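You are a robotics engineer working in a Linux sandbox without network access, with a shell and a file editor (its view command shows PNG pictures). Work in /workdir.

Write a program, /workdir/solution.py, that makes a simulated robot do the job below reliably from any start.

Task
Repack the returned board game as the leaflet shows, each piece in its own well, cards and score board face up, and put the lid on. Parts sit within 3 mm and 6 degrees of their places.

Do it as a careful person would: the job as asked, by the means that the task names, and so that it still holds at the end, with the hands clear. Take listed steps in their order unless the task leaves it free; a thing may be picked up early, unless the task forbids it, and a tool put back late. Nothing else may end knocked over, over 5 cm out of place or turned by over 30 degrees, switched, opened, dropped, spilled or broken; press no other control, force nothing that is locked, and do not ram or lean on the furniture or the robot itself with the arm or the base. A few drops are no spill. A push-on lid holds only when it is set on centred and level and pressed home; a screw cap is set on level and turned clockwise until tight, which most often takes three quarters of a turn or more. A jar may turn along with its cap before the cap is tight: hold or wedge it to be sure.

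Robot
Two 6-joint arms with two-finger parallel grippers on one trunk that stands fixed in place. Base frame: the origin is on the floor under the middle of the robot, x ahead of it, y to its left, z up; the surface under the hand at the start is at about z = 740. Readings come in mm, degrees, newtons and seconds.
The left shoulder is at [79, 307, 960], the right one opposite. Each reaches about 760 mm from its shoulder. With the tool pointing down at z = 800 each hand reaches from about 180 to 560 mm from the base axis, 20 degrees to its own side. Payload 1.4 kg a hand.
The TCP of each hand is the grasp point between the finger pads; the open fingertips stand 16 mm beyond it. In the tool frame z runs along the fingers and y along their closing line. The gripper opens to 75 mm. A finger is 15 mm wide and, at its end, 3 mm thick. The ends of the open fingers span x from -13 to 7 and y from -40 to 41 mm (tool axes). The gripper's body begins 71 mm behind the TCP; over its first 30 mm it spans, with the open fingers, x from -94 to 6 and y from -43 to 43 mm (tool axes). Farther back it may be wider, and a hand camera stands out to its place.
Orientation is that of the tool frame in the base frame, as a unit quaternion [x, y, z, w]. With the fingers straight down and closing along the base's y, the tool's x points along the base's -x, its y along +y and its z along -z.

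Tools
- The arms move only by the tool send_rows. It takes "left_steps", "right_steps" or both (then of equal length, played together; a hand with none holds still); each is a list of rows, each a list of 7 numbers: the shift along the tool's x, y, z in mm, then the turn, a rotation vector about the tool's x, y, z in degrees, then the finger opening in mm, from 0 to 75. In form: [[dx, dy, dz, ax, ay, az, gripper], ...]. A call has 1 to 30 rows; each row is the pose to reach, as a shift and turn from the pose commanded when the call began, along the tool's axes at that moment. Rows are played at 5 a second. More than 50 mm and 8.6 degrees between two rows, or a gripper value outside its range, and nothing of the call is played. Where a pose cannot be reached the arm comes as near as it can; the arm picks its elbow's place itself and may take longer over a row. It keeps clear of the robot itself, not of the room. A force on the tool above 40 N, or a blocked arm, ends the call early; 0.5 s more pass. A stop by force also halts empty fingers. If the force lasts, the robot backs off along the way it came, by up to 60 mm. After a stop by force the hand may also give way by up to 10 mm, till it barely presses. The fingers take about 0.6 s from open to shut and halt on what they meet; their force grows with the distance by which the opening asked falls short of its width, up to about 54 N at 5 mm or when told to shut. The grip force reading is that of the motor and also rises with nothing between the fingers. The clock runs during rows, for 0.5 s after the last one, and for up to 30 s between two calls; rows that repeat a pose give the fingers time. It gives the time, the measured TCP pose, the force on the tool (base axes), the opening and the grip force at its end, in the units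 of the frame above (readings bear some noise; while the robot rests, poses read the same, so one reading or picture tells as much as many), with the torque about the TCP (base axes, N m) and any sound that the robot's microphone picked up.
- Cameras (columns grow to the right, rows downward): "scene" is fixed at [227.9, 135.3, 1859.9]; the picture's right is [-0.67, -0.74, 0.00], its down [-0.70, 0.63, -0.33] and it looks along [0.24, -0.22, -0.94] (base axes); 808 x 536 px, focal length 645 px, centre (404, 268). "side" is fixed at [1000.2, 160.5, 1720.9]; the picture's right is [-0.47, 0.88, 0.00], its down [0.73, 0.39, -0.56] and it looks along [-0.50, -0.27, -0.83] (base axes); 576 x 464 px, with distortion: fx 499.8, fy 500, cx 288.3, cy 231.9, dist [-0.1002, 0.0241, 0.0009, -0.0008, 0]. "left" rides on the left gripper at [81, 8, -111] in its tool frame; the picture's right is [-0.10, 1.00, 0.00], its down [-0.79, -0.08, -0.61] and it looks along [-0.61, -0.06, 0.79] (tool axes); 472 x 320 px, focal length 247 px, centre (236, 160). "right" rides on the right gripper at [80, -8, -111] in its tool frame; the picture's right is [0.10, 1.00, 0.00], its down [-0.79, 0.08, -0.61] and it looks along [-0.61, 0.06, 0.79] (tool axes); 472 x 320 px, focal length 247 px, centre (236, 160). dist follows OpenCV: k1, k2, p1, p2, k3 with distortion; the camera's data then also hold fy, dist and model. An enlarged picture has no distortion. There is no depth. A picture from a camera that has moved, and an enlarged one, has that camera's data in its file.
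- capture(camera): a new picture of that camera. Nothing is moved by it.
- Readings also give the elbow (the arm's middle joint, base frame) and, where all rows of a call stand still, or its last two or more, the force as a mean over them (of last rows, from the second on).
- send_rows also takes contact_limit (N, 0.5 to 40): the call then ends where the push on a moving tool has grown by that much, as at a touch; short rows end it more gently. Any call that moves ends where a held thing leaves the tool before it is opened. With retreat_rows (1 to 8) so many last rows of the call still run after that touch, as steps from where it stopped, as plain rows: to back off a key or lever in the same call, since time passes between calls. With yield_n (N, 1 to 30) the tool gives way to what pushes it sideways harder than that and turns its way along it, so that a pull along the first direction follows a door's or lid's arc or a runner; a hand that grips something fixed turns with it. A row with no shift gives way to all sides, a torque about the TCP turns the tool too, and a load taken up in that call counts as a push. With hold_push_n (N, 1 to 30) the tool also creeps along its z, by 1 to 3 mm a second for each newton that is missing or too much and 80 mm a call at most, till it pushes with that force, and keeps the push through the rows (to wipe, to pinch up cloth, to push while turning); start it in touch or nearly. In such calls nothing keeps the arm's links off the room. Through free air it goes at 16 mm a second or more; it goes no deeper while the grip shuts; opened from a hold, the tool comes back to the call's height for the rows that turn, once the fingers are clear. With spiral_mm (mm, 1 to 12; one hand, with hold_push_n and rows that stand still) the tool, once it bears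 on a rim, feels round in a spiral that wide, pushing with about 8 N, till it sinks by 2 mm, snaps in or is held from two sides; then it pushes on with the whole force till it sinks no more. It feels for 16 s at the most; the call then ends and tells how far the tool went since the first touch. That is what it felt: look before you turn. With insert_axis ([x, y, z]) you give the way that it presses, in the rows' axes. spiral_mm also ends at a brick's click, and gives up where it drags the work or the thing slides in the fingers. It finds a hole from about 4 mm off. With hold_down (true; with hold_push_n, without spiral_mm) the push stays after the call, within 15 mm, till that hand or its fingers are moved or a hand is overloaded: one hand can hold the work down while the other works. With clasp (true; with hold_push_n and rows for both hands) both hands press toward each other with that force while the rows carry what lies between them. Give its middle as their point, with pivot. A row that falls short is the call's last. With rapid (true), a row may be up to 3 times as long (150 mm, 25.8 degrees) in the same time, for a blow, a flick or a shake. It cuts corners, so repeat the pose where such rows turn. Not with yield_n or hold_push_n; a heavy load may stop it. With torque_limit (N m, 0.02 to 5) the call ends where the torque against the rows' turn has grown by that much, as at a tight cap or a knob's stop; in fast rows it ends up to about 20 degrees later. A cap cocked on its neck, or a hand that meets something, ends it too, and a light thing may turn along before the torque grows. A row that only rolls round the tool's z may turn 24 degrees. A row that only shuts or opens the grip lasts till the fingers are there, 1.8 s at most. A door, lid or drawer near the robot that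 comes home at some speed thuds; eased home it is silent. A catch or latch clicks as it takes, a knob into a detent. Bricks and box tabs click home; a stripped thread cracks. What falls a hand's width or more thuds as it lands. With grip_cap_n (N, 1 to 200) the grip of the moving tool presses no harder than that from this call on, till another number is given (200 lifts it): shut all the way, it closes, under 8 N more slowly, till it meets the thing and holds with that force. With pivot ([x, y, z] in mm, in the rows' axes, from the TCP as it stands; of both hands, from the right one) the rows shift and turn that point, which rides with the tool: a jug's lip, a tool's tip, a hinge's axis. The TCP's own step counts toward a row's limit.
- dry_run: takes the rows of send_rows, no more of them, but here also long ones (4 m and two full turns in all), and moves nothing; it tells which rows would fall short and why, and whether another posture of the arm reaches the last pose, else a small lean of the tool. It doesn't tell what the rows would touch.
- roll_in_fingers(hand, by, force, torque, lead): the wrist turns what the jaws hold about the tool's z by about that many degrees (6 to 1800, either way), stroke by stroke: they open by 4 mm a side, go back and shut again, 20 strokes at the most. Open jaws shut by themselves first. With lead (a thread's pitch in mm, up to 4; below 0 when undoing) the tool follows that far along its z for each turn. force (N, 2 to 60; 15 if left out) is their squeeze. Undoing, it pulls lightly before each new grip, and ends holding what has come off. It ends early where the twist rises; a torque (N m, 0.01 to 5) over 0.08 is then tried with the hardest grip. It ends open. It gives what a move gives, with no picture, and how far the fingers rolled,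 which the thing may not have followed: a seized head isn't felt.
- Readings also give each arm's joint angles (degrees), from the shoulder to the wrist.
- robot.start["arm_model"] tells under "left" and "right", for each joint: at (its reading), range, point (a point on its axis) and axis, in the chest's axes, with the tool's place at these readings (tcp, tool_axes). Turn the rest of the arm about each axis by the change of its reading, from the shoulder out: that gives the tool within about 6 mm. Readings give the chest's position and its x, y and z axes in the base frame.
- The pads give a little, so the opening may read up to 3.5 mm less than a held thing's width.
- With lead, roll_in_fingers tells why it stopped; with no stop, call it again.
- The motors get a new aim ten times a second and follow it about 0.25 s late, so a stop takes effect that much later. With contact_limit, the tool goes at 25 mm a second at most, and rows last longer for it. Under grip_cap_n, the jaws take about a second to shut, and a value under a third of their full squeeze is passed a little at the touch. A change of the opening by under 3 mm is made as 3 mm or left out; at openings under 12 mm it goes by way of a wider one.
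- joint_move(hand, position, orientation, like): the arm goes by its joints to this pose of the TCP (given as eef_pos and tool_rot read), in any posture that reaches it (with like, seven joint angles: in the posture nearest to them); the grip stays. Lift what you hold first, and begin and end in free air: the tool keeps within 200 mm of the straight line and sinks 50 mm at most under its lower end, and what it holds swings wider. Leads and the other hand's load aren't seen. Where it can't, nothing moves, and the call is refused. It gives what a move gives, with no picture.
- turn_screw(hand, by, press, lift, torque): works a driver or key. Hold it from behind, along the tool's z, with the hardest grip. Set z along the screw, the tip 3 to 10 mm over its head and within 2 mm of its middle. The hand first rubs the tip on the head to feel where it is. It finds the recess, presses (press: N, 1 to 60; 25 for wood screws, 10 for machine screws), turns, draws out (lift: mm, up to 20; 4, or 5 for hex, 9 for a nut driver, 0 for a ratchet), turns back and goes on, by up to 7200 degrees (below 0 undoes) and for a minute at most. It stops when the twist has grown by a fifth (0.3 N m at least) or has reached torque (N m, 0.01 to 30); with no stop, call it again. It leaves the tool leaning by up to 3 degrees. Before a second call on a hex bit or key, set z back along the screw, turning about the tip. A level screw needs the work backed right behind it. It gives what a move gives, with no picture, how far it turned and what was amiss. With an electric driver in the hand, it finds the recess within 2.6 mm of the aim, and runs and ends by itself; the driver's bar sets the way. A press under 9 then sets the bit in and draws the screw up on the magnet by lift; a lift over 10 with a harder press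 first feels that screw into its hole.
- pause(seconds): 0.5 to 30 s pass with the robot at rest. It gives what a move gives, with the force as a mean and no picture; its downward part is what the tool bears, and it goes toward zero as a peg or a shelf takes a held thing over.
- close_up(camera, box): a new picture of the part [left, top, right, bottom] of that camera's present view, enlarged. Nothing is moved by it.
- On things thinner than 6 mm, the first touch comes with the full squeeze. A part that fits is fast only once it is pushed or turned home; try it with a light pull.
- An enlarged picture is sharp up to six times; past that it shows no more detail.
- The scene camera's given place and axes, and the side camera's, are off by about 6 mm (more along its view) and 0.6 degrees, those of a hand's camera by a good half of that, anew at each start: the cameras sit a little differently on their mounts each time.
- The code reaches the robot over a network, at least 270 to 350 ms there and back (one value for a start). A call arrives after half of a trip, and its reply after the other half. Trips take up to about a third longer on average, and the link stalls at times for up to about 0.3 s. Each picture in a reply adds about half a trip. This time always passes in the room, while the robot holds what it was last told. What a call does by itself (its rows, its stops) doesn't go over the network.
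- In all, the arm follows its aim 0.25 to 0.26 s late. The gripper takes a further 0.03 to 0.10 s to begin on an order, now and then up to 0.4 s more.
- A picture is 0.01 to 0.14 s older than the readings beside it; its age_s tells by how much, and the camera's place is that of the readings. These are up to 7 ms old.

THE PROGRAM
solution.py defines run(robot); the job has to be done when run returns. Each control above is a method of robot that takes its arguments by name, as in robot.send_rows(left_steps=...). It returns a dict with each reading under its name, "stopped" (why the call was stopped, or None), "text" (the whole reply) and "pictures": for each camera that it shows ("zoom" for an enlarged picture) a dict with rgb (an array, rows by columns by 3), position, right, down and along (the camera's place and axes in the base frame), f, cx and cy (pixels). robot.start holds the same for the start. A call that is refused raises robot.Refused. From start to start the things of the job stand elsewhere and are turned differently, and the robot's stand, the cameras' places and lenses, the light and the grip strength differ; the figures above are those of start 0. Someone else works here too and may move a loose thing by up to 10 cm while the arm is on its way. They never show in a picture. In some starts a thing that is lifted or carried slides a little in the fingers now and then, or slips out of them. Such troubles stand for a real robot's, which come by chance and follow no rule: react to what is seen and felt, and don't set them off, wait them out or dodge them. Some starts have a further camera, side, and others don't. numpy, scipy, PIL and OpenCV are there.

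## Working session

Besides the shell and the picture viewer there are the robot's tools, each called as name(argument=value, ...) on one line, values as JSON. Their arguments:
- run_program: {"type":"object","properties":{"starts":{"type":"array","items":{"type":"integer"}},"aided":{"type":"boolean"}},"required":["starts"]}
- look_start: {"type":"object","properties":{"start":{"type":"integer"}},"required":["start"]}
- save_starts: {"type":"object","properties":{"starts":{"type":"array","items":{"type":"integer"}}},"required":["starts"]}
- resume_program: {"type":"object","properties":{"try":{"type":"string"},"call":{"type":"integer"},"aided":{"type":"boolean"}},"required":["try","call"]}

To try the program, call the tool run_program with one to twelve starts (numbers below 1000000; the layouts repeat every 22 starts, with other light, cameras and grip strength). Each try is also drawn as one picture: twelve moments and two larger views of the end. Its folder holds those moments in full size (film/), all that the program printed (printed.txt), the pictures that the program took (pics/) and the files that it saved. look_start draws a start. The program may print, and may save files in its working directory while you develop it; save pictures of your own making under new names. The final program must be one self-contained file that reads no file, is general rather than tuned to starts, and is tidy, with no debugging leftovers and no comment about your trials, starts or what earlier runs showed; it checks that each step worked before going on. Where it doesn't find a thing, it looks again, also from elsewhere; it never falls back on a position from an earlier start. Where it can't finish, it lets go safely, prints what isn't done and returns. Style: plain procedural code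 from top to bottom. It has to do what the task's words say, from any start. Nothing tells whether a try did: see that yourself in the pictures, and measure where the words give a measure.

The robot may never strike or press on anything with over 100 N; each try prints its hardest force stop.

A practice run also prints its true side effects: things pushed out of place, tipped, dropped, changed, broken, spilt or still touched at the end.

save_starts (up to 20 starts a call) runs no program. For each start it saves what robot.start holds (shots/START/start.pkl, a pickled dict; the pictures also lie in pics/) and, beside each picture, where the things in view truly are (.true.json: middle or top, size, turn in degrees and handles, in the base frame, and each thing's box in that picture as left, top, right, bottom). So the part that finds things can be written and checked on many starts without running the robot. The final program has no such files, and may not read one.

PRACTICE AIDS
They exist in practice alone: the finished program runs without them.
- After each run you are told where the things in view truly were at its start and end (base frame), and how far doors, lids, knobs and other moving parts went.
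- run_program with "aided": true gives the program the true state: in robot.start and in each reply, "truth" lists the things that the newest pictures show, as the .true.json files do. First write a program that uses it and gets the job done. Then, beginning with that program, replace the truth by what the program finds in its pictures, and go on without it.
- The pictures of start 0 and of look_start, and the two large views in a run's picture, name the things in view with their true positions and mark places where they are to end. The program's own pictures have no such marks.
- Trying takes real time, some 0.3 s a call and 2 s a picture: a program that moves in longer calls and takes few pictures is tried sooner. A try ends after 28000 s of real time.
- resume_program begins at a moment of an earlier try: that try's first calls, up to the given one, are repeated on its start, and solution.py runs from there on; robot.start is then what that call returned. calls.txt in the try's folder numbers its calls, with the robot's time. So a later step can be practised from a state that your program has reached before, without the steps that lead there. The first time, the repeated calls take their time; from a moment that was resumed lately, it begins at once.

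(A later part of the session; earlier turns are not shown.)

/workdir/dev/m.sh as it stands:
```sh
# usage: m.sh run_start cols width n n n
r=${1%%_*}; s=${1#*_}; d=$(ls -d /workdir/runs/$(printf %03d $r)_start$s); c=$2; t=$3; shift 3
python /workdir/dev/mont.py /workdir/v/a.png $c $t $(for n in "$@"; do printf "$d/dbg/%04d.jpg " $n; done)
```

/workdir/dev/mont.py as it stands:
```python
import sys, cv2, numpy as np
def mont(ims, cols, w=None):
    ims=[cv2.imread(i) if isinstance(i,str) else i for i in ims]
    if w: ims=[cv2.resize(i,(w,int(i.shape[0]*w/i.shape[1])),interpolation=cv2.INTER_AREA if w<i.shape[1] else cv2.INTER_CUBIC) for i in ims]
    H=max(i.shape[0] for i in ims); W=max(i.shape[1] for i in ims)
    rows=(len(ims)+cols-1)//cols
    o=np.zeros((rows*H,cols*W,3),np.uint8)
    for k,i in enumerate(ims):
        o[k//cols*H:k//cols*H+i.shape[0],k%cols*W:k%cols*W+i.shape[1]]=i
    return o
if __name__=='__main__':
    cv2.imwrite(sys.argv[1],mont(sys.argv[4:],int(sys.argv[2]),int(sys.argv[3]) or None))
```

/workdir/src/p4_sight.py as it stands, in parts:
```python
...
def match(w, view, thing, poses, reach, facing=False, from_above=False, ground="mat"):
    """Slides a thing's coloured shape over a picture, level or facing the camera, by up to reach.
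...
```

View /workdir/runs/062_start139/film.png

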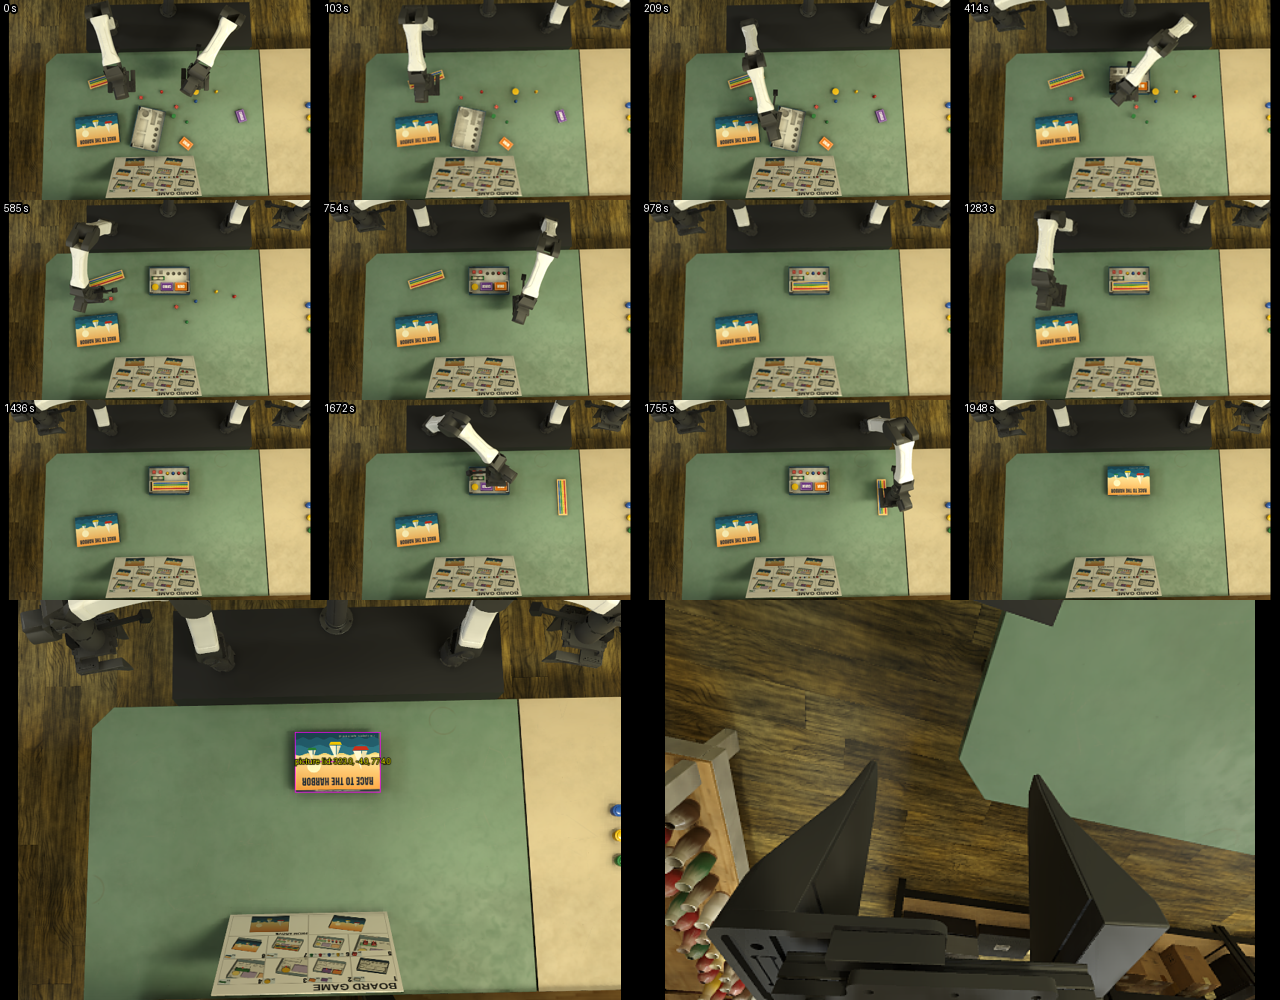

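```bash
cd /workdir && grep -n "TROUBLE\|PACK\|STAGE\|DRAG\|BOX\|NEAR\|SEAT\|^search\|BOARD" runs/062_start139/log.txt | grep -v "search .* tub" | cut -c1-150 | awk -F: '$1>745' | head -60; cat > dev/t2.py <<'EOF'
import glob,re
import numpy as np
S={}
for f in sorted(glob.glob('runs/0[5-6]*/log.txt')):
    for l in open(f):
        m=re.match(r"SEAT (.*?) (True|False) ([\d.]+) \[(.*?)\] ?(PERCH)?",l)
        if m and float(m[3])>0.6:
            k=m[1].split()[-1]
            S.setdefault(k,[]).append((*map(float,m[4].split()),m[2]=='True',bool(m[5]),f.split('/')[1]))
for k,v in S.items():
    a=np.array([x[:3] for x in v if not x[4]])
    print(k,len(a),'z',np.percentile(a[:,2],[0,1,50,99,100]).round(1),'xy',np.percentile(np.abs(a[:,:2]).max(1),[50,99,100]).round(1))
    print('   ',[(x[:3],x[4],x[5][:3]+x[5][9:]) for x in v if not x[3]][:14])
EOF
python dev/t2.py
```

```text
752:SEAT tub False 0.0 [0. 0. 0.]  t=1145/655
753:NEAR tub 0.89 0.72 [339.17 -60.09 784.03] [1. 0. 0.] t=1145/658
762:SEAT tub False 0.0 [-0.  0.  0.]  t=1161/663
763:NEAR tub 0.92 0.15 [330.96   0.97 778.97] [0.97 0.24 0.09] t=1161/666
766:SEAT tub False 0.0 [-0. -0.  0.]  t=1170/668
767:NEAR tub 0.88 0.4 [336.42 -47.99 784.55] [ 0.88 -0.4   0.26] t=1170/671
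768:NEAR tub 0.72 0.5 [ 543.8  -399.73  767.  ] [-0.8  -0.16 -0.58] t=1187/677
769:NEAR tub 0.61 0.24 [ 509.75 -384.09  793.47] [ 0.96 -0.19  0.21] t=1194/681
770:NEAR tub 0.66 0.32 [ 548.68 -382.14  773.56] [-0.15 -0.27 -0.95] t=1203/685
775:TROUBLE the box is not where it was t=1212/688
776:search scene box [316.   0. 740.] -> box [('box', [0.57])]
782:NEAR tub 0.67 0.29 [ 542.46 -390.21  782.74] [-0.97 -0.24  0.09] t=1227/698
783:NEAR tub 0.71 0.56 [ 544.28 -398.24  768.21] [-0.8  -0.16 -0.58] t=1235/702
789:NEAR tub 0.5 0.1 [ 606.19 -392.26  761.98] [ 0.91 -0.11  0.4 ] t=1250/708
831:SEAT tub False 0.0 [0. 0. 0.]  t=1348/752
832:NEAR tub 0.9 0.82 [336.87 -67.52 781.07] [ 0.96 -0.15 -0.23] t=1348/755
841:SEAT tub False 0.0 [ 0. -0.  0.]  t=1363/759
842:NEAR tub 0.87 0.75 [337.61  -8.6  780.93] [ 0.95 -0.08  0.29] t=1363/762
851:SEAT tub False 0.0 [-0.  0.  0.]  t=1377/766
852:NEAR tub 0.93 0.91 [337.4  -21.33 780.02] [ 0.91 -0.38  0.16] t=1377/768
859:NEAR tub 0.72 0.45 [ 543.89 -395.31  766.92] [-0.8  -0.16 -0.58] t=1405/777
860:NEAR tub 0.61 0.2 [ 510.31 -385.27  790.72] [ 0.96 -0.19  0.21] t=1412/781
861:NEAR tub 0.67 0.23 [ 549.58 -385.38  770.99] [-0.45  0.38 -0.81] t=1421/785
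866:TROUBLE the box is not where it was t=1430/788
867:search scene box [316.   0. 740.] -> box [('box', [0.57])]
874:NEAR tub 0.61 0.38 [ 542.8  -406.56  769.31] [-0.9  -0.43  0.  ] t=1446/798
875:NEAR tub 0.69 0.51 [ 544.06 -395.17  768.22] [-0.83 -0.06 -0.55] t=1454/802
876:NEAR tub 0.67 0.29 [ 552.71 -403.02  772.36] [-0.45 -0.38 -0.81] t=1461/806
919:SEAT tub False 0.0 [ 0.  0. -0.]  t=1559/853
920:NEAR tub 0.9 0.8 [338.02 -66.67 780.71] [ 0.99 -0.02 -0.15] t=1559/856
927:NEAR tub [346.21 -63.98 773.84] [ 0.89 -0.03  0.45] t=1571/859
945:PACK orange card pack inf None None t=1571/859
946:STAGE orange card pack inf None None t=1571/860
947:STAGE score board 9.3 left [410. 400. 746.] t=1571/871
963:PACK orange card pack 3.2 left 0.0 t=1617/887
964:STAGE orange card pack 4.7 left [410. 240. 749.] t=1617/888
988:SEAT orange card pack True 0.92 [-0.08  0.15 -0.02]  t=1653/905
990:PACK purple card pack 3.2 right 0.0 t=1653/905
991:STAGE purple card pack 4.2 right [ 410. -200.  749.] t=1653/907
1015:SEAT purple card pack True 0.98 [ 0.16 -1.05 -0.29]  t=1700/926
1017:PACK tub inf None None t=1700/927
1018:STAGE tub 5.8 right [ 410. -200.  753.] t=1700/927
1021:TROUBLE the tub is not where it was t=1708/930
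1025:SEAT tub True 0.98 [-0.66  1.47  0.24]  t=1724/935
1046:SEAT orange card pack True 0.9 [-1.24  1.04  0.04]  t=1733/938
1049:SEAT purple card pack True 0.99 [ 1.17 -0.41  0.1 ]  t=1733/939
1052:SEAT tub True 0.99 [-0.21  1.7   0.1 ]  t=1733/939
1055:SEAT timer True 0.87 [ 0.38  0.64 -1.01]  t=1733/940
1058:SEAT first die True 1.0 [ 1.13  0.63 -0.02]  t=1733/940
1061:SEAT second die True 0.97 [ 0.04  0.36 -0.13]  t=1733/941
1064:SEAT green pawn True 0.89 [-0.7  -0.11  0.12]  t=1733/941
1067:SEAT red pawn True 0.96 [-0.23 -0.27 -0.07]  t=1733/942
1070:SEAT blue pawn True 0.98 [-0.71 -0.02 -0.11]  t=1733/942
1072:SEAT yellow pawn False 0.0 [ 0. -0.  0.]  t=1733/942
1076:SEAT yellow pawn True 0.95 [1.02 1.22 0.44]  t=1743/944
1077:PACK score board 0.3 left 10.0 t=1743/944
1105:SEAT score board True 0.99 [0.69 0.26 0.81]  t=1792/965
1109:BOARD [0.68 1.28 4.03] t=1800/969
1111:DRAG lid right 50 [ 574.59 -388.1 ] [490. -20.] -90 [-1.78 -3.08 32.9 ] 60 34.0 t=1800/970
1117:DRAGGED True [499.65 -26.33] -90 t=1836/982
cards 103 z [-0.7 -0.5  0.2  1.1  2.1] xy [0.7 1.5 1.6]
    [((1.06, -0.68, 2.11), False, '05726')]
tub 135 z [-0.7 -0.6  0.   0.8  1.5] xy [1.1 2.2 2.3]
    []
timer 142 z [-1.8 -1.6 -0.6  3.2  3.8] xy [1.3 2.7 2.7]
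    [((2.38, -1.54, 2.67), False, '05040'), ((0.78, -0.13, 5.5), True, '05224'), ((-2.65, -1.61, 3.64), False, '062132'), ((1.83, -1.26, -1.83), False, '062132'), ((-1.97, -0.14, 3.75), False, '062132'), ((-2.02, -1.87, 4.6), True, '062132')]
die 280 z [-0.2 -0.2  0.1  0.6  0.8] xy [0.6 1.3 1.4]
    [((-0.65, 0.54, -0.12), False, '05734'), ((-0.01, 0.35, -0.03), False, '05734'), ((-0.03, 0.55, 0.03), False, '05744'), ((0.25, 0.03, 0.02), False, '05772'), ((0.75, 0.31, 0.13), False, '05772'), ((0.57, 0.75, 0.19), False, '058116'), ((-0.21, 0.3, -0.05), False, '059122'), ((0.79, -0.19, 0.19), False, '059122'), ((-0.62, 0.86, 0.19), False, '059122'), ((-0.19, 0.63, -0.03), False, '062138')]
pawn 541 z [-0.4 -0.3  0.1  0.6  0.8] xy [0.8 2.1 2.2]
    []
board 57 z [0.1 0.1 0.6 2.6 2.7] xy [0.6 1.6 1.9]
    [((-0.73, -0.65, 2.5), False, '062139'), ((0.43, -0.25, 2.72), False, '062139')]
pack 169 z [-0.5 -0.4  0.1  1.4  2.4] xy [0.6 1.7 3. ]
    [((0.07, -0.81, 2.36), False, '059126'), ((0.78, 0.18, 3.92), True, '062139'), ((-0.93, 0.04, 3.83), True, '062139')]
```

```bash
cd /workdir && awk '/^PACK timer/{p=1} /^PACK first/{p=0} /^PACK score/{p=0} p' runs/062_start132/log.txt | grep -v "^    \|off \[\|leaflet\|box f" | cut -c1-150 | head -70; grep -n "SEAT timer" runs/062_start132/log.txt; grep -n "== state" runs/062_start139/log.txt | sed -n 22,28p
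```

```text
PACK timer inf None None t=407/256
STAGE timer 1.4 left [410. 240. 751.] t=407/259
  again timer [0.7, 0.7] [0.88, 0.88, 0.88]
  fit 114 left timer f748 n169 share 0.88 step [ 2.47 -1.71 -0.13] [-0.05  0.29  0.03] chi 1.1 
  fit 115 left timer f985 n166 share 0.89 step [-0.05 -1.27  0.39] [-0.02 -0.11 -0.1 ] chi 1.1 
  fit 116 left timer f815 n153 share 0.89 step [ 0.09 -0.41  0.16] [ 0.07 -0.04 -0.04] chi 0.6 
  grip error [-0.76 -0.99  0.4   0.05  0.68 -0.38]
  width 20.8 21
  fit 117 left timer f666 n119 share 0.92 step [0.08 0.41 0.8 ] [-1.02 -0.24 -0.  ] chi 0.7 
  slide? 0.92 0.92 109 110 [ 0.26 -0.16 -0.8  -0.01  1.05 -0.01] 0.9
  fit 118 left timer f666 n119 share 0.92 step [0.12 0.34 0.47] [-0.96 -0.23 -0.  ] chi 0.9 
  fit 119 left timer f675 n120 share 0.94 step [0.15 0.16 0.47] [ 0.01 -0.96  0.23] chi 0.6 
  slide? 0.93 0.94 112 113 [-0.41  0.13 -0.25 -0.15 -0.97 -0.15] 2.1
  fit 120 left timer f675 n120 share 0.93 step [-0.03  0.13  0.47] [ 0.   -0.85  0.15] chi 2.0 
  touch 8.606599691492306 7.51522123126972 [-6.9  0.6 11.7]
  play left t=446 err [ 3.03 -0.11  3.19] F [-7.0, 1.1, 13.1] 
  touch 3.5 0.823731122810841 [-7.   1.1 13.1]
  fit 121 left timer f515 n203 share 0.70 step [-0.19  1.46 -0.82] [0.07 0.32 0.17] chi 1.3 
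== state 246
PACK timer 0.0 left 0.0 t=452/277
  again timer [0.79, 0.71] [0.77, 0.77, 0.77]
  fit 122 left timer f518 n137 share 0.77 step [-1.72  0.85 -0.82] [ 0.05  0.56 -0.02] chi 2.3 
  fit 123 left timer f569 n170 share 0.72 step [-1.35  0.34 -0.49] [ 0.05  0.52 -0.06] chi 2.2 
  fit 124 left timer f522 n170 share 0.59 step [-1.29  0.03 -0.15] [ 0.02  0.42 -0.03] chi 1.8 
  grip error [ 1.05  0.09 -0.83  0.62  1.07  0.55]
  width 21.0 21
  fit 125 left timer f456 n156 share 0.82 step [0.24 0.08 2.24] [-0.02  1.39 -0.11] chi 0.8 
  slide? 0.81 0.82 127 128 [-0.3   0.09 -2.2   0.    1.39  0.12] 2.0
  fit 126 left timer f456 n156 share 0.81 step [0.41 0.07 1.93] [-0.01  1.21 -0.09] chi 1.9 
  fit 127 left timer f455 n156 share 0.83 step [0.02 0.13 0.25] [ 0.22  0.01 -0.04] chi 0.1 
  slide? 0.83 0.83 130 129 [ 0.12  0.02 -0.25  0.    0.22  0.04] 0.4
  fit 128 left timer f455 n156 share 0.83 step [0.02 0.07 0.15] [ 0.14  0.   -0.03] chi 0.3 
  fit 131 left timer f391 n143 share 0.50 step [-0.03 -0.06 -0.05] [-0.14 -0.    0.05] chi 0.4 
  look [-1.19 -0.04  0.45] [0.39 0.81 2.13] [ 3.2 -3.4 -4.1]
  fit 133 left timer f391 n111 share 0.00 step [-0.14  0.   -0.02] [-4.35 -0.06  0.46] chi 5.6 REJECT
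  fit 134 left timer f391 n104 share 0.79 step [-0.24 -1.02 -1.46] [-5.91 -0.08  0.56] chi 2.4 
  look [ 4.59  2.05 -0.14] [-2.57 -1.25 -4.7 ] [ 0.9 -0.8  5.2]
  fit 138 left timer f540 n102 share 0.93 step [ 1.64 -2.63  3.81] [-6.99 -0.15  1.13] chi 8.8 
SEAT timer False 0.93 [-2.65 -1.61  3.64]  t=494/299
TROUBLE the timer has not settled in its well t=494/299
search scene timer [529.78 151.56 775.  ] -> timer [('timer', [0.39, 0.48])]
search scene timer [515.11 188.22 751.  ] -> timer [('timer', [0.33, 0.5])]
search scene timer [556.67 144.22 751.  ] -> timer [('timer', [0.39, 0.5])]
search scene timer [571.33 163.78 751.  ] -> timer [('timer', [0.37, 0.5])]
search scene timer [515.11 163.78 751.  ] -> timer [('timer', [0.39, 0.5])]
search scene timer [182.67  63.56 775.  ] -> timer [('timer', [0.34, 0.42])]
search scene timer [182.67 -83.11 775.  ] -> timer [('timer', [0.01, 0.07])]
search scene timer [182.67 -53.78 775.  ] -> timer [('timer', [0.03, 0.1])]
  fit 141 left timer f656 n76 share 0.67 step [ 1.76 -1.31  1.8 ] [-2.09 -0.06  0.48] chi 3.6 
SEAT timer True 0.67 [-1.33 -1.73  1.71]  t=519/313
== state 293
PACK timer 1.6 right 10.0 t=874/488
  again timer [0.8] [0.92, 0.92]
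  fit 292 right timer f568 n142 share 0.92 step [ 1.3  -0.48  2.77] [-3.02 -0.27 -0.54] chi 1.7 
  fit 293 right timer f656 n175 share 0.78 step [-1.05  0.86  1.75] [0.08 0.08 0.35] chi 2.4 
  fit 294 right timer f598 n175 share 0.80 step [ 0.03 -0.16  0.19] [0.08 0.03 0.06] chi 0.9 
  grip error [ 0.27 -1.03 -0.72 -0.54  1.01 -0.52]
  width 20.5 21
  fit 295 right timer f522 n160 share 0.96 step [ 0.2  -0.23 -0.47] [0.12 0.08 0.37] chi 0.8 
  slide? 0.96 0.96 154 153 [ 0.25 -0.17  0.47 -0.07 -0.13 -0.35] 0.8
  fit 296 right timer f522 n160 share 0.96 step [ 0.21 -0.28 -0.39] [0.08 0.08 0.37] chi 0.9 
  fit 297 right timer f521 n160 share 0.95 step [-0.05 -0.26  0.22] [-0.33 -0.   -0.  ] chi 0.2 
  slide? 0.93 0.95 149 152 [ 0.19  0.05 -0.25  0.    0.33  0.  ] 0.6
  fit 298 right timer f521 n160 share 0.93 step [-0.06 -0.14  0.08] [-0.26 -0.   -0.01] chi 0.6 
  fit 301 right timer f445 n154 share 0.87 step [-0.   -0.13  0.09] [0.03 0.   0.1 ] chi 0.6 
  look [ 0.94  0.09 -0.11] [-0.71  0.69  1.6 ] [-2.8 -3.8  1.9]
  fit 303 right timer f445 n115 share 0.00 step [-0.02  0.21  0.22] [ 5.05  0.06 -0.06] chi 6.3 REJECT
  fit 304 right timer f445 n112 share 0.89 step [-0.07  0.44  0.06] [ 5.49  0.06 -0.08] chi 1.7 
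  look [-4.63 -1.55 -0.49] [ 0.59 -0.17 -3.36] [-1.1 -3.3  6.7]
  fit 306 right timer f435 n147 share 0.92 step [ 0.09 -0.34  0.37] [-0.51 -0.    0.08] chi 0.8 
250:SEAT timer False 0.93 [-2.65 -1.61  3.64]  t=494/299
263:SEAT timer True 0.67 [-1.33 -1.73  1.71]  t=519/313
496:SEAT timer False 0.9 [ 1.83 -1.26 -1.83]  t=850/477
517:SEAT timer False 0.9 [-1.97 -0.14  3.75]  t=860/483
524:SEAT timer False 0.93 [-2.02 -1.87  4.6 ] PERCH t=867/486
587:SEAT timer True 0.98 [ 0.43  1.04 -0.43]  t=934/522
601:SEAT timer True 0.95 [ 0.27  0.63 -1.04]  t=942/528
962:== state 994
989:== state 1021
1016:== state 1050
1042:== state 1061
1106:== state 1112
1118:== state 1129
```

```bash
cd /workdir && cat > dev/t2.py <<'EOF'
import glob,re
import numpy as np
S={}
for f in sorted(glob.glob('runs/05[4-9]*/log.txt')+glob.glob('runs/06*/log.txt')):
    for l in open(f):
        m=re.match(r"SEAT (.*?) (True|False) ([\d.]+) \[(.*?)\] ?(PERCH)?",l)
        if m and m[2]=='True':
            k=m[1].split()[-1]
            S.setdefault(k,[]).append((float(m[3]),*map(float,m[4].split()),f.split('/')[1][:3]+f.split('/')[1][9:]))
for k,v in S.items():
    print(k,len(v),sorted(v)[:7])
print(sorted(S['timer'],key=lambda x:-x[3])[:8])
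print(sorted(S['board'],key=lambda x:-x[3])[:8])
EOF
python dev/t2.py; grep -n "== state" runs/062_start139/log.txt | sed -n 16,21p; sed -n 618,637p runs/062_start139/log.txt | cut -c1-170
```

```text
cards 72 [(0.66, -0.52, -0.54, 0.55, '05460'), (0.73, -0.58, 0.99, 0.15, '05465'), (0.75, 0.13, 0.75, 0.25, '05726'), (0.78, -0.28, -0.24, 0.52, '05461'), (0.8, -1.05, 1.35, 0.39, '05735'), (0.84, -1.3, 0.62, 0.24, '05425'), (0.84, -0.26, 0.14, 0.02, '05741')]
tub 120 [(0.68, 0.05, 1.0, -0.36, '05745'), (0.71, -0.17, -1.52, -0.26, '05727'), (0.71, 0.33, 0.7, -0.38, '062134'), (0.71, 0.86, -0.9, -0.28, '059130'), (0.73, 1.02, -1.38, -0.32, '059130'), (0.74, 0.17, -0.53, -0.36, '05741'), (0.74, 0.43, -0.82, -0.37, '059126')]
timer 120 [(0.67, -1.33, -1.73, 1.71, '062132'), (0.75, 1.4, -0.41, -0.34, '059131'), (0.75, 1.53, 0.18, -0.35, '059130'), (0.76, 0.58, 1.16, -0.55, '05461'), (0.77, 1.86, 0.95, -0.01, '059126'), (0.78, 0.77, 0.26, -0.71, '062137'), (0.79, 1.04, 0.53, -0.55, '058110')]
die 240 [(0.83, 0.88, 0.08, 0.12, '05726'), (0.84, -0.68, 0.03, 0.17, '059122'), (0.85, -0.33, -0.08, -0.03, '062137'), (0.86, -0.19, -1.0, -0.02, '062135'), (0.87, -0.25, -0.37, -0.01, '062141'), (0.87, 0.14, -0.39, 0.0, '059127'), (0.87, 0.66, 1.01, 0.1, '062140')]
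pawn 481 [(0.61, -0.35, 0.49, -0.1, '062137'), (0.64, -0.69, -1.36, 0.01, '05772'), (0.65, -0.45, -0.26, -0.13, '062141'), (0.65, -0.27, -0.95, -0.14, '058119'), (0.67, -0.29, 0.62, -0.09, '062137'), (0.68, -0.18, -0.53, 0.17, '059125'), (0.68, -0.11, -0.82, 0.05, '05454')]
board 49 [(0.84, 1.9, 0.11, 1.39, '058110'), (0.87, 0.57, -0.25, 1.05, '062138'), (0.88, 0.21, -0.43, 0.7, '05454'), (0.92, 0.21, -0.03, 0.49, '062140'), (0.92, 1.09, 0.73, 1.11, '058116'), (0.93, 0.29, -0.39, 0.97, '05744'), (0.96, -0.25, 0.98, 0.73, '058117')]
pack 168 [(0.65, 0.25, -0.44, -0.03, '058112'), (0.65, 1.71, -0.87, 0.1, '062134'), (0.72, -0.61, -0.1, -0.02, '059130'), (0.74, -1.33, 0.34, 0.41, '062136'), (0.74, -0.13, 0.78, 0.31, '058119'), (0.74, 0.05, -1.11, 1.69, '058114'), (0.75, -1.35, 0.08, 0.33, '059131')]
[(0.67, -1.33, -1.73, 1.71, '062132'), (0.98, 0.84, 1.15, 0.16, '05461'), (0.94, 1.67, 0.2, 0.12, '059127'), (0.9, 1.73, 0.83, 0.11, '062136'), (0.84, 2.73, -0.46, 0.01, '062141'), (0.77, 1.86, 0.95, -0.01, '059126'), (0.99, 2.02, -1.13, -0.07, '05726'), (0.88, 1.55, -0.31, -0.09, '059124')]
[(0.99, -0.14, 0.4, 1.73, '059126'), (0.99, -0.04, -0.03, 1.53, '05460'), (0.99, -0.22, 0.33, 1.53, '05734'), (0.84, 1.9, 0.11, 1.39, '058110'), (0.98, -0.3, -1.12, 1.26, '059122'), (0.99, -0.44, 0.59, 1.19, '058120'), (0.99, -0.75, 0.4, 1.13, '058115'), (0.92, 1.09, 0.73, 1.11, '058116')]
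441:== state 452
468:== state 480
494:== state 509
556:== state 549
662:== state 623
944:== state 975
  fit 332 right box f247 n196 share 0.96 step [ 0.01 -0.14  0.5 ] [0.03 0.02 0.03] chi 1.0 
  fit 333 scene box f4305 n242 share 0.90 step [ 0.05  0.13 -0.17] [0.03 0.03 0.  ] chi 1.3 
  fit 334 scene score board f4305 n145 share 0.81 step [-0.02 -1.32  0.19] [0.01 0.24 0.01] chi 0.9 
  look [0.21 0.65 0.19] [ 1.05 -0.3   2.32] [-7.  -9.  -0.4]
  fit 335 right score board f247 n314 share 0.97 step [ 0.01  0.01 -0.16] [ 0.1  -0.1  -0.01] chi 0.4 
  fit 336 right box f247 n193 share 0.93 step [-0.43  0.66  0.86] [0.11 0.01 0.09] chi 1.8 
  fit 337 scene box f4308 n242 share 0.88 step [ 0.1   0.18 -0.04] [0.03 0.03 0.02] chi 2.0 
  fit 338 scene score board f4308 n147 share 0.82 step [-0.    0.04 -0.05] [-0.04  0.21  0.  ] chi 0.6 
  look [-0.3   0.05  0.09] [ 0.82 -0.14  2.17] [-6.4 -8.1  0.3]
  fit 339 right score board f247 n305 share 0.98 step [ 0.01  0.24 -0.55] [ 1.93 -0.12 -0.04] chi 2.3 
  fit 340 right box f247 n193 share 0.96 step [-0.43  0.36  0.57] [0.03 0.01 0.13] chi 1.1 
  fit 341 scene box f4295 n238 share 0.88 step [ 0.35  0.28 -0.1 ] [ 0.06  0.03 -0.01] chi 1.0 
  fit 342 scene score board f4295 n147 share 0.84 step [-0.05 -0.06  0.02] [-0.05  0.06  0.05] chi 0.5 
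  look [-0.39  1.58 -0.08] [ 0.87 -0.59 -6.48] [-5.2 -8.3  1.8]
  fit 343 right box f311 n224 share 0.90 step [-0.38  0.37  0.83] [0.06 0.01 0.06] chi 1.3 
  fit 344 right box f307 n222 share 0.90 step [-0.12  0.07  0.06] [0.02 0.05 0.01] chi 0.7 
  fit 345 right score board f307 n374 share 0.95 step [-0.63  0.74  2.84] [ 2.32 -0.58 -0.05] chi 4.4 
SEAT score board False 0.95 [-0.73 -0.65  2.5 ]  t=969/532
TROUBLE the score board has not settled in its well t=969/532
  fit 346 left box f247 n325 share 0.65 step [-0.21  0.61 -0.68] [0.06 0.04 0.12] chi 1.2 
```

```bash
cd /workdir && cat > solution.py <<'EOF'
def run(robot):
    robot.pause(seconds=0.5)
EOF
```

```text
(no output)
```

resume_program(try="062_start139", call=623)

```text
start 139: the program ran to its end; ended at 1019 s after 1 calls; force stops 0; side effects: none; picture: runs/063_start139/film.png
truly, at the start (base frame, mm): blue game box middle [580.0, -120.0, 764.0], turned 167.0 degrees; game pawn middle [546.0, 90.0, 756.0], turned 152.0 degrees; game pawn middle [377.0, -43.0, 756.0], turned 109.0 degrees; game pawn middle [434.0, 143.0, 756.0], turned 149.0 degrees; game pawn middle [383.0, 257.0, 756.0], turned -129.0 degrees; game die middle [463.0, 36.0, 749.0], turned 137.0 degrees; game die middle [408.0, -157.0, 749.0], turned -93.0 degrees; sand timer middle [515.0, 17.0, 775.0], turned 14.0 degrees; token tub middle [382.0, 142.0, 753.0], turned 11.0 degrees; card pack middle [662.0, 82.0, 749.0], turned -130.0 degrees; card pack middle [520.0, 385.0, 749.0], turned 15.0 degrees; score board middle [302.0, -349.0, 746.0], turned -73.0 degrees; picture lid middle [579.0, -392.0, 756.0], turned -84.0 degrees
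truly, at the end (base frame, mm): blue game box middle [321.0, -1.0, 764.0], turned -91.0 degrees; game pawn middle [278.0, 84.0, 761.0], turned -150.0 degrees; game pawn middle [278.0, 53.0, 761.0], turned 64.0 degrees; game pawn middle [277.0, 22.0, 761.0], turned 90.0 degrees; game pawn middle [277.0, -9.0, 761.0], turned -175.0 degrees; game die middle [269.0, -82.0, 762.0], turned 89.0 degrees; game die middle [270.0, -47.0, 762.0], turned -1.0 degrees; sand timer middle [302.0, -63.0, 761.0], turned 179.0 degrees; token tub middle [353.0, -79.0, 759.0], turned 26.0 degrees; card pack middle [353.0, 61.0, 763.0], turned 89.0 degrees; card pack middle [352.0, -16.0, 763.0], turned -91.0 degrees; score board middle [352.0, 5.0, 782.0], turned -91.0 degrees; picture lid middle [579.0, -392.0, 756.0], turned -84.0 degrees
```

```bash
cd /workdir && sed -n 591,617p runs/062_start139/log.txt | cut -c1-150; sh dev/m.sh 62_139 3 480 320 324 326 330 334 342 345 346 347
```

```text
PACK score board 0.3 right 10.0 t=906/491
  again score board [0.8, 0.79] [1.0, 1.0, 1.0]
  fit 315 right score board f310 n377 share 1.00 step [ 0.35 -0.15  0.25] [-0.   -0.09  0.23] chi 0.4 
  fit 316 right score board f247 n350 share 0.99 step [ 0.41 -0.33  0.16] [ 0.   -0.14 -0.16] chi 0.8 
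  fit 317 right score board f247 n317 share 1.00 step [ 0.56 -0.    0.18] [ 0.04 -0.15 -0.04] chi 0.7 
  grip error [-0.08 -0.86 -0.45  1.11  0.8  -0.42]
  width 49.6 50
  fit 318 right score board f247 n285 share 1.00 step [ 0.02  0.04 -0.08] [ 0.78 -0.38  0.44] chi 1.1 
  slide? 1.0 1.0 285 285 [-0.01  0.    0.08  0.65 -0.63 -0.34] 0.8
  fit 319 right score board f247 n285 share 1.00 step [ 0.05  0.05 -0.01] [ 0.93 -0.85  0.44] chi 1.2 
  fit 320 right score board f247 n307 share 0.99 step [ 0.04 -4.37  6.32] [-11.69  -0.17  -0.24] chi 2.5 
  slide? 0.0 0.99 0 305 [ 4.76 -0.02  6.32  0.25 -0.32  0.33] 8.0
SLID [ 4.76 -0.02  6.32  0.25 -0.32  0.33] t=940/507
  fit 321 right score board f247 n307 share 0.99 step [ 0.01 -0.01  0.16] [-0.01 -0.18  0.01] chi 0.3 
  slide? 0.99 0.99 305 304 [ 0.03  0.02 -0.15  0.18  0.01  0.02] 0.3
  fit 322 right score board f247 n308 share 0.99 step [ 0.   -0.01  0.11] [-0.01 -0.15  0.01] chi 0.3 
  fit 323 right score board f247 n308 share 1.00 step [ 0.   -0.    0.04] [ 0.01 -0.13 -0.  ] chi 0.2 
  slide? 1.0 1.0 308 308 [ 0.01  0.02 -0.04  0.13 -0.01  0.02] 0.2
  fit 324 right score board f247 n308 share 1.00 step [ 0.   -0.01  0.03] [ 0.01 -0.11 -0.  ] chi 0.2 
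  fit 325 right box f298 n192 share 0.95 step [-1.34 -0.05  1.91] [0.02 0.11 0.35] chi 3.3 
  fit 326 right box f247 n169 share 0.91 step [-0.93 -0.63  1.14] [-0.1   0.08  0.11] chi 2.3 
  fit 327 right score board f247 n308 share 0.99 step [-0.03 -0.02  0.  ] [ 0.01 -0.15 -0.02] chi 0.4 
  fit 328 right box f247 n186 share 0.92 step [ 0.48 -0.79  0.66] [-0.04 -0.01  0.05] chi 1.8 
  fit 329 scene box f4308 n250 share 0.95 step [ 1.01  0.54 -0.28] [0.07 0.01 0.02] chi 2.9 
  fit 330 scene score board f4308 n140 share 0.81 step [-0.02 -1.51  0.11] [ 0.03  0.32 -0.02] chi 0.7 
  look [0.38 0.68 0.08] [ 0.64 -1.54  1.64] [-7.  -8.3  0.5]
  fit 331 right score board f247 n310 share 0.98 step [ 0.    0.   -0.08] [ 0.06 -0.11  0.01] chi 0.3 
```

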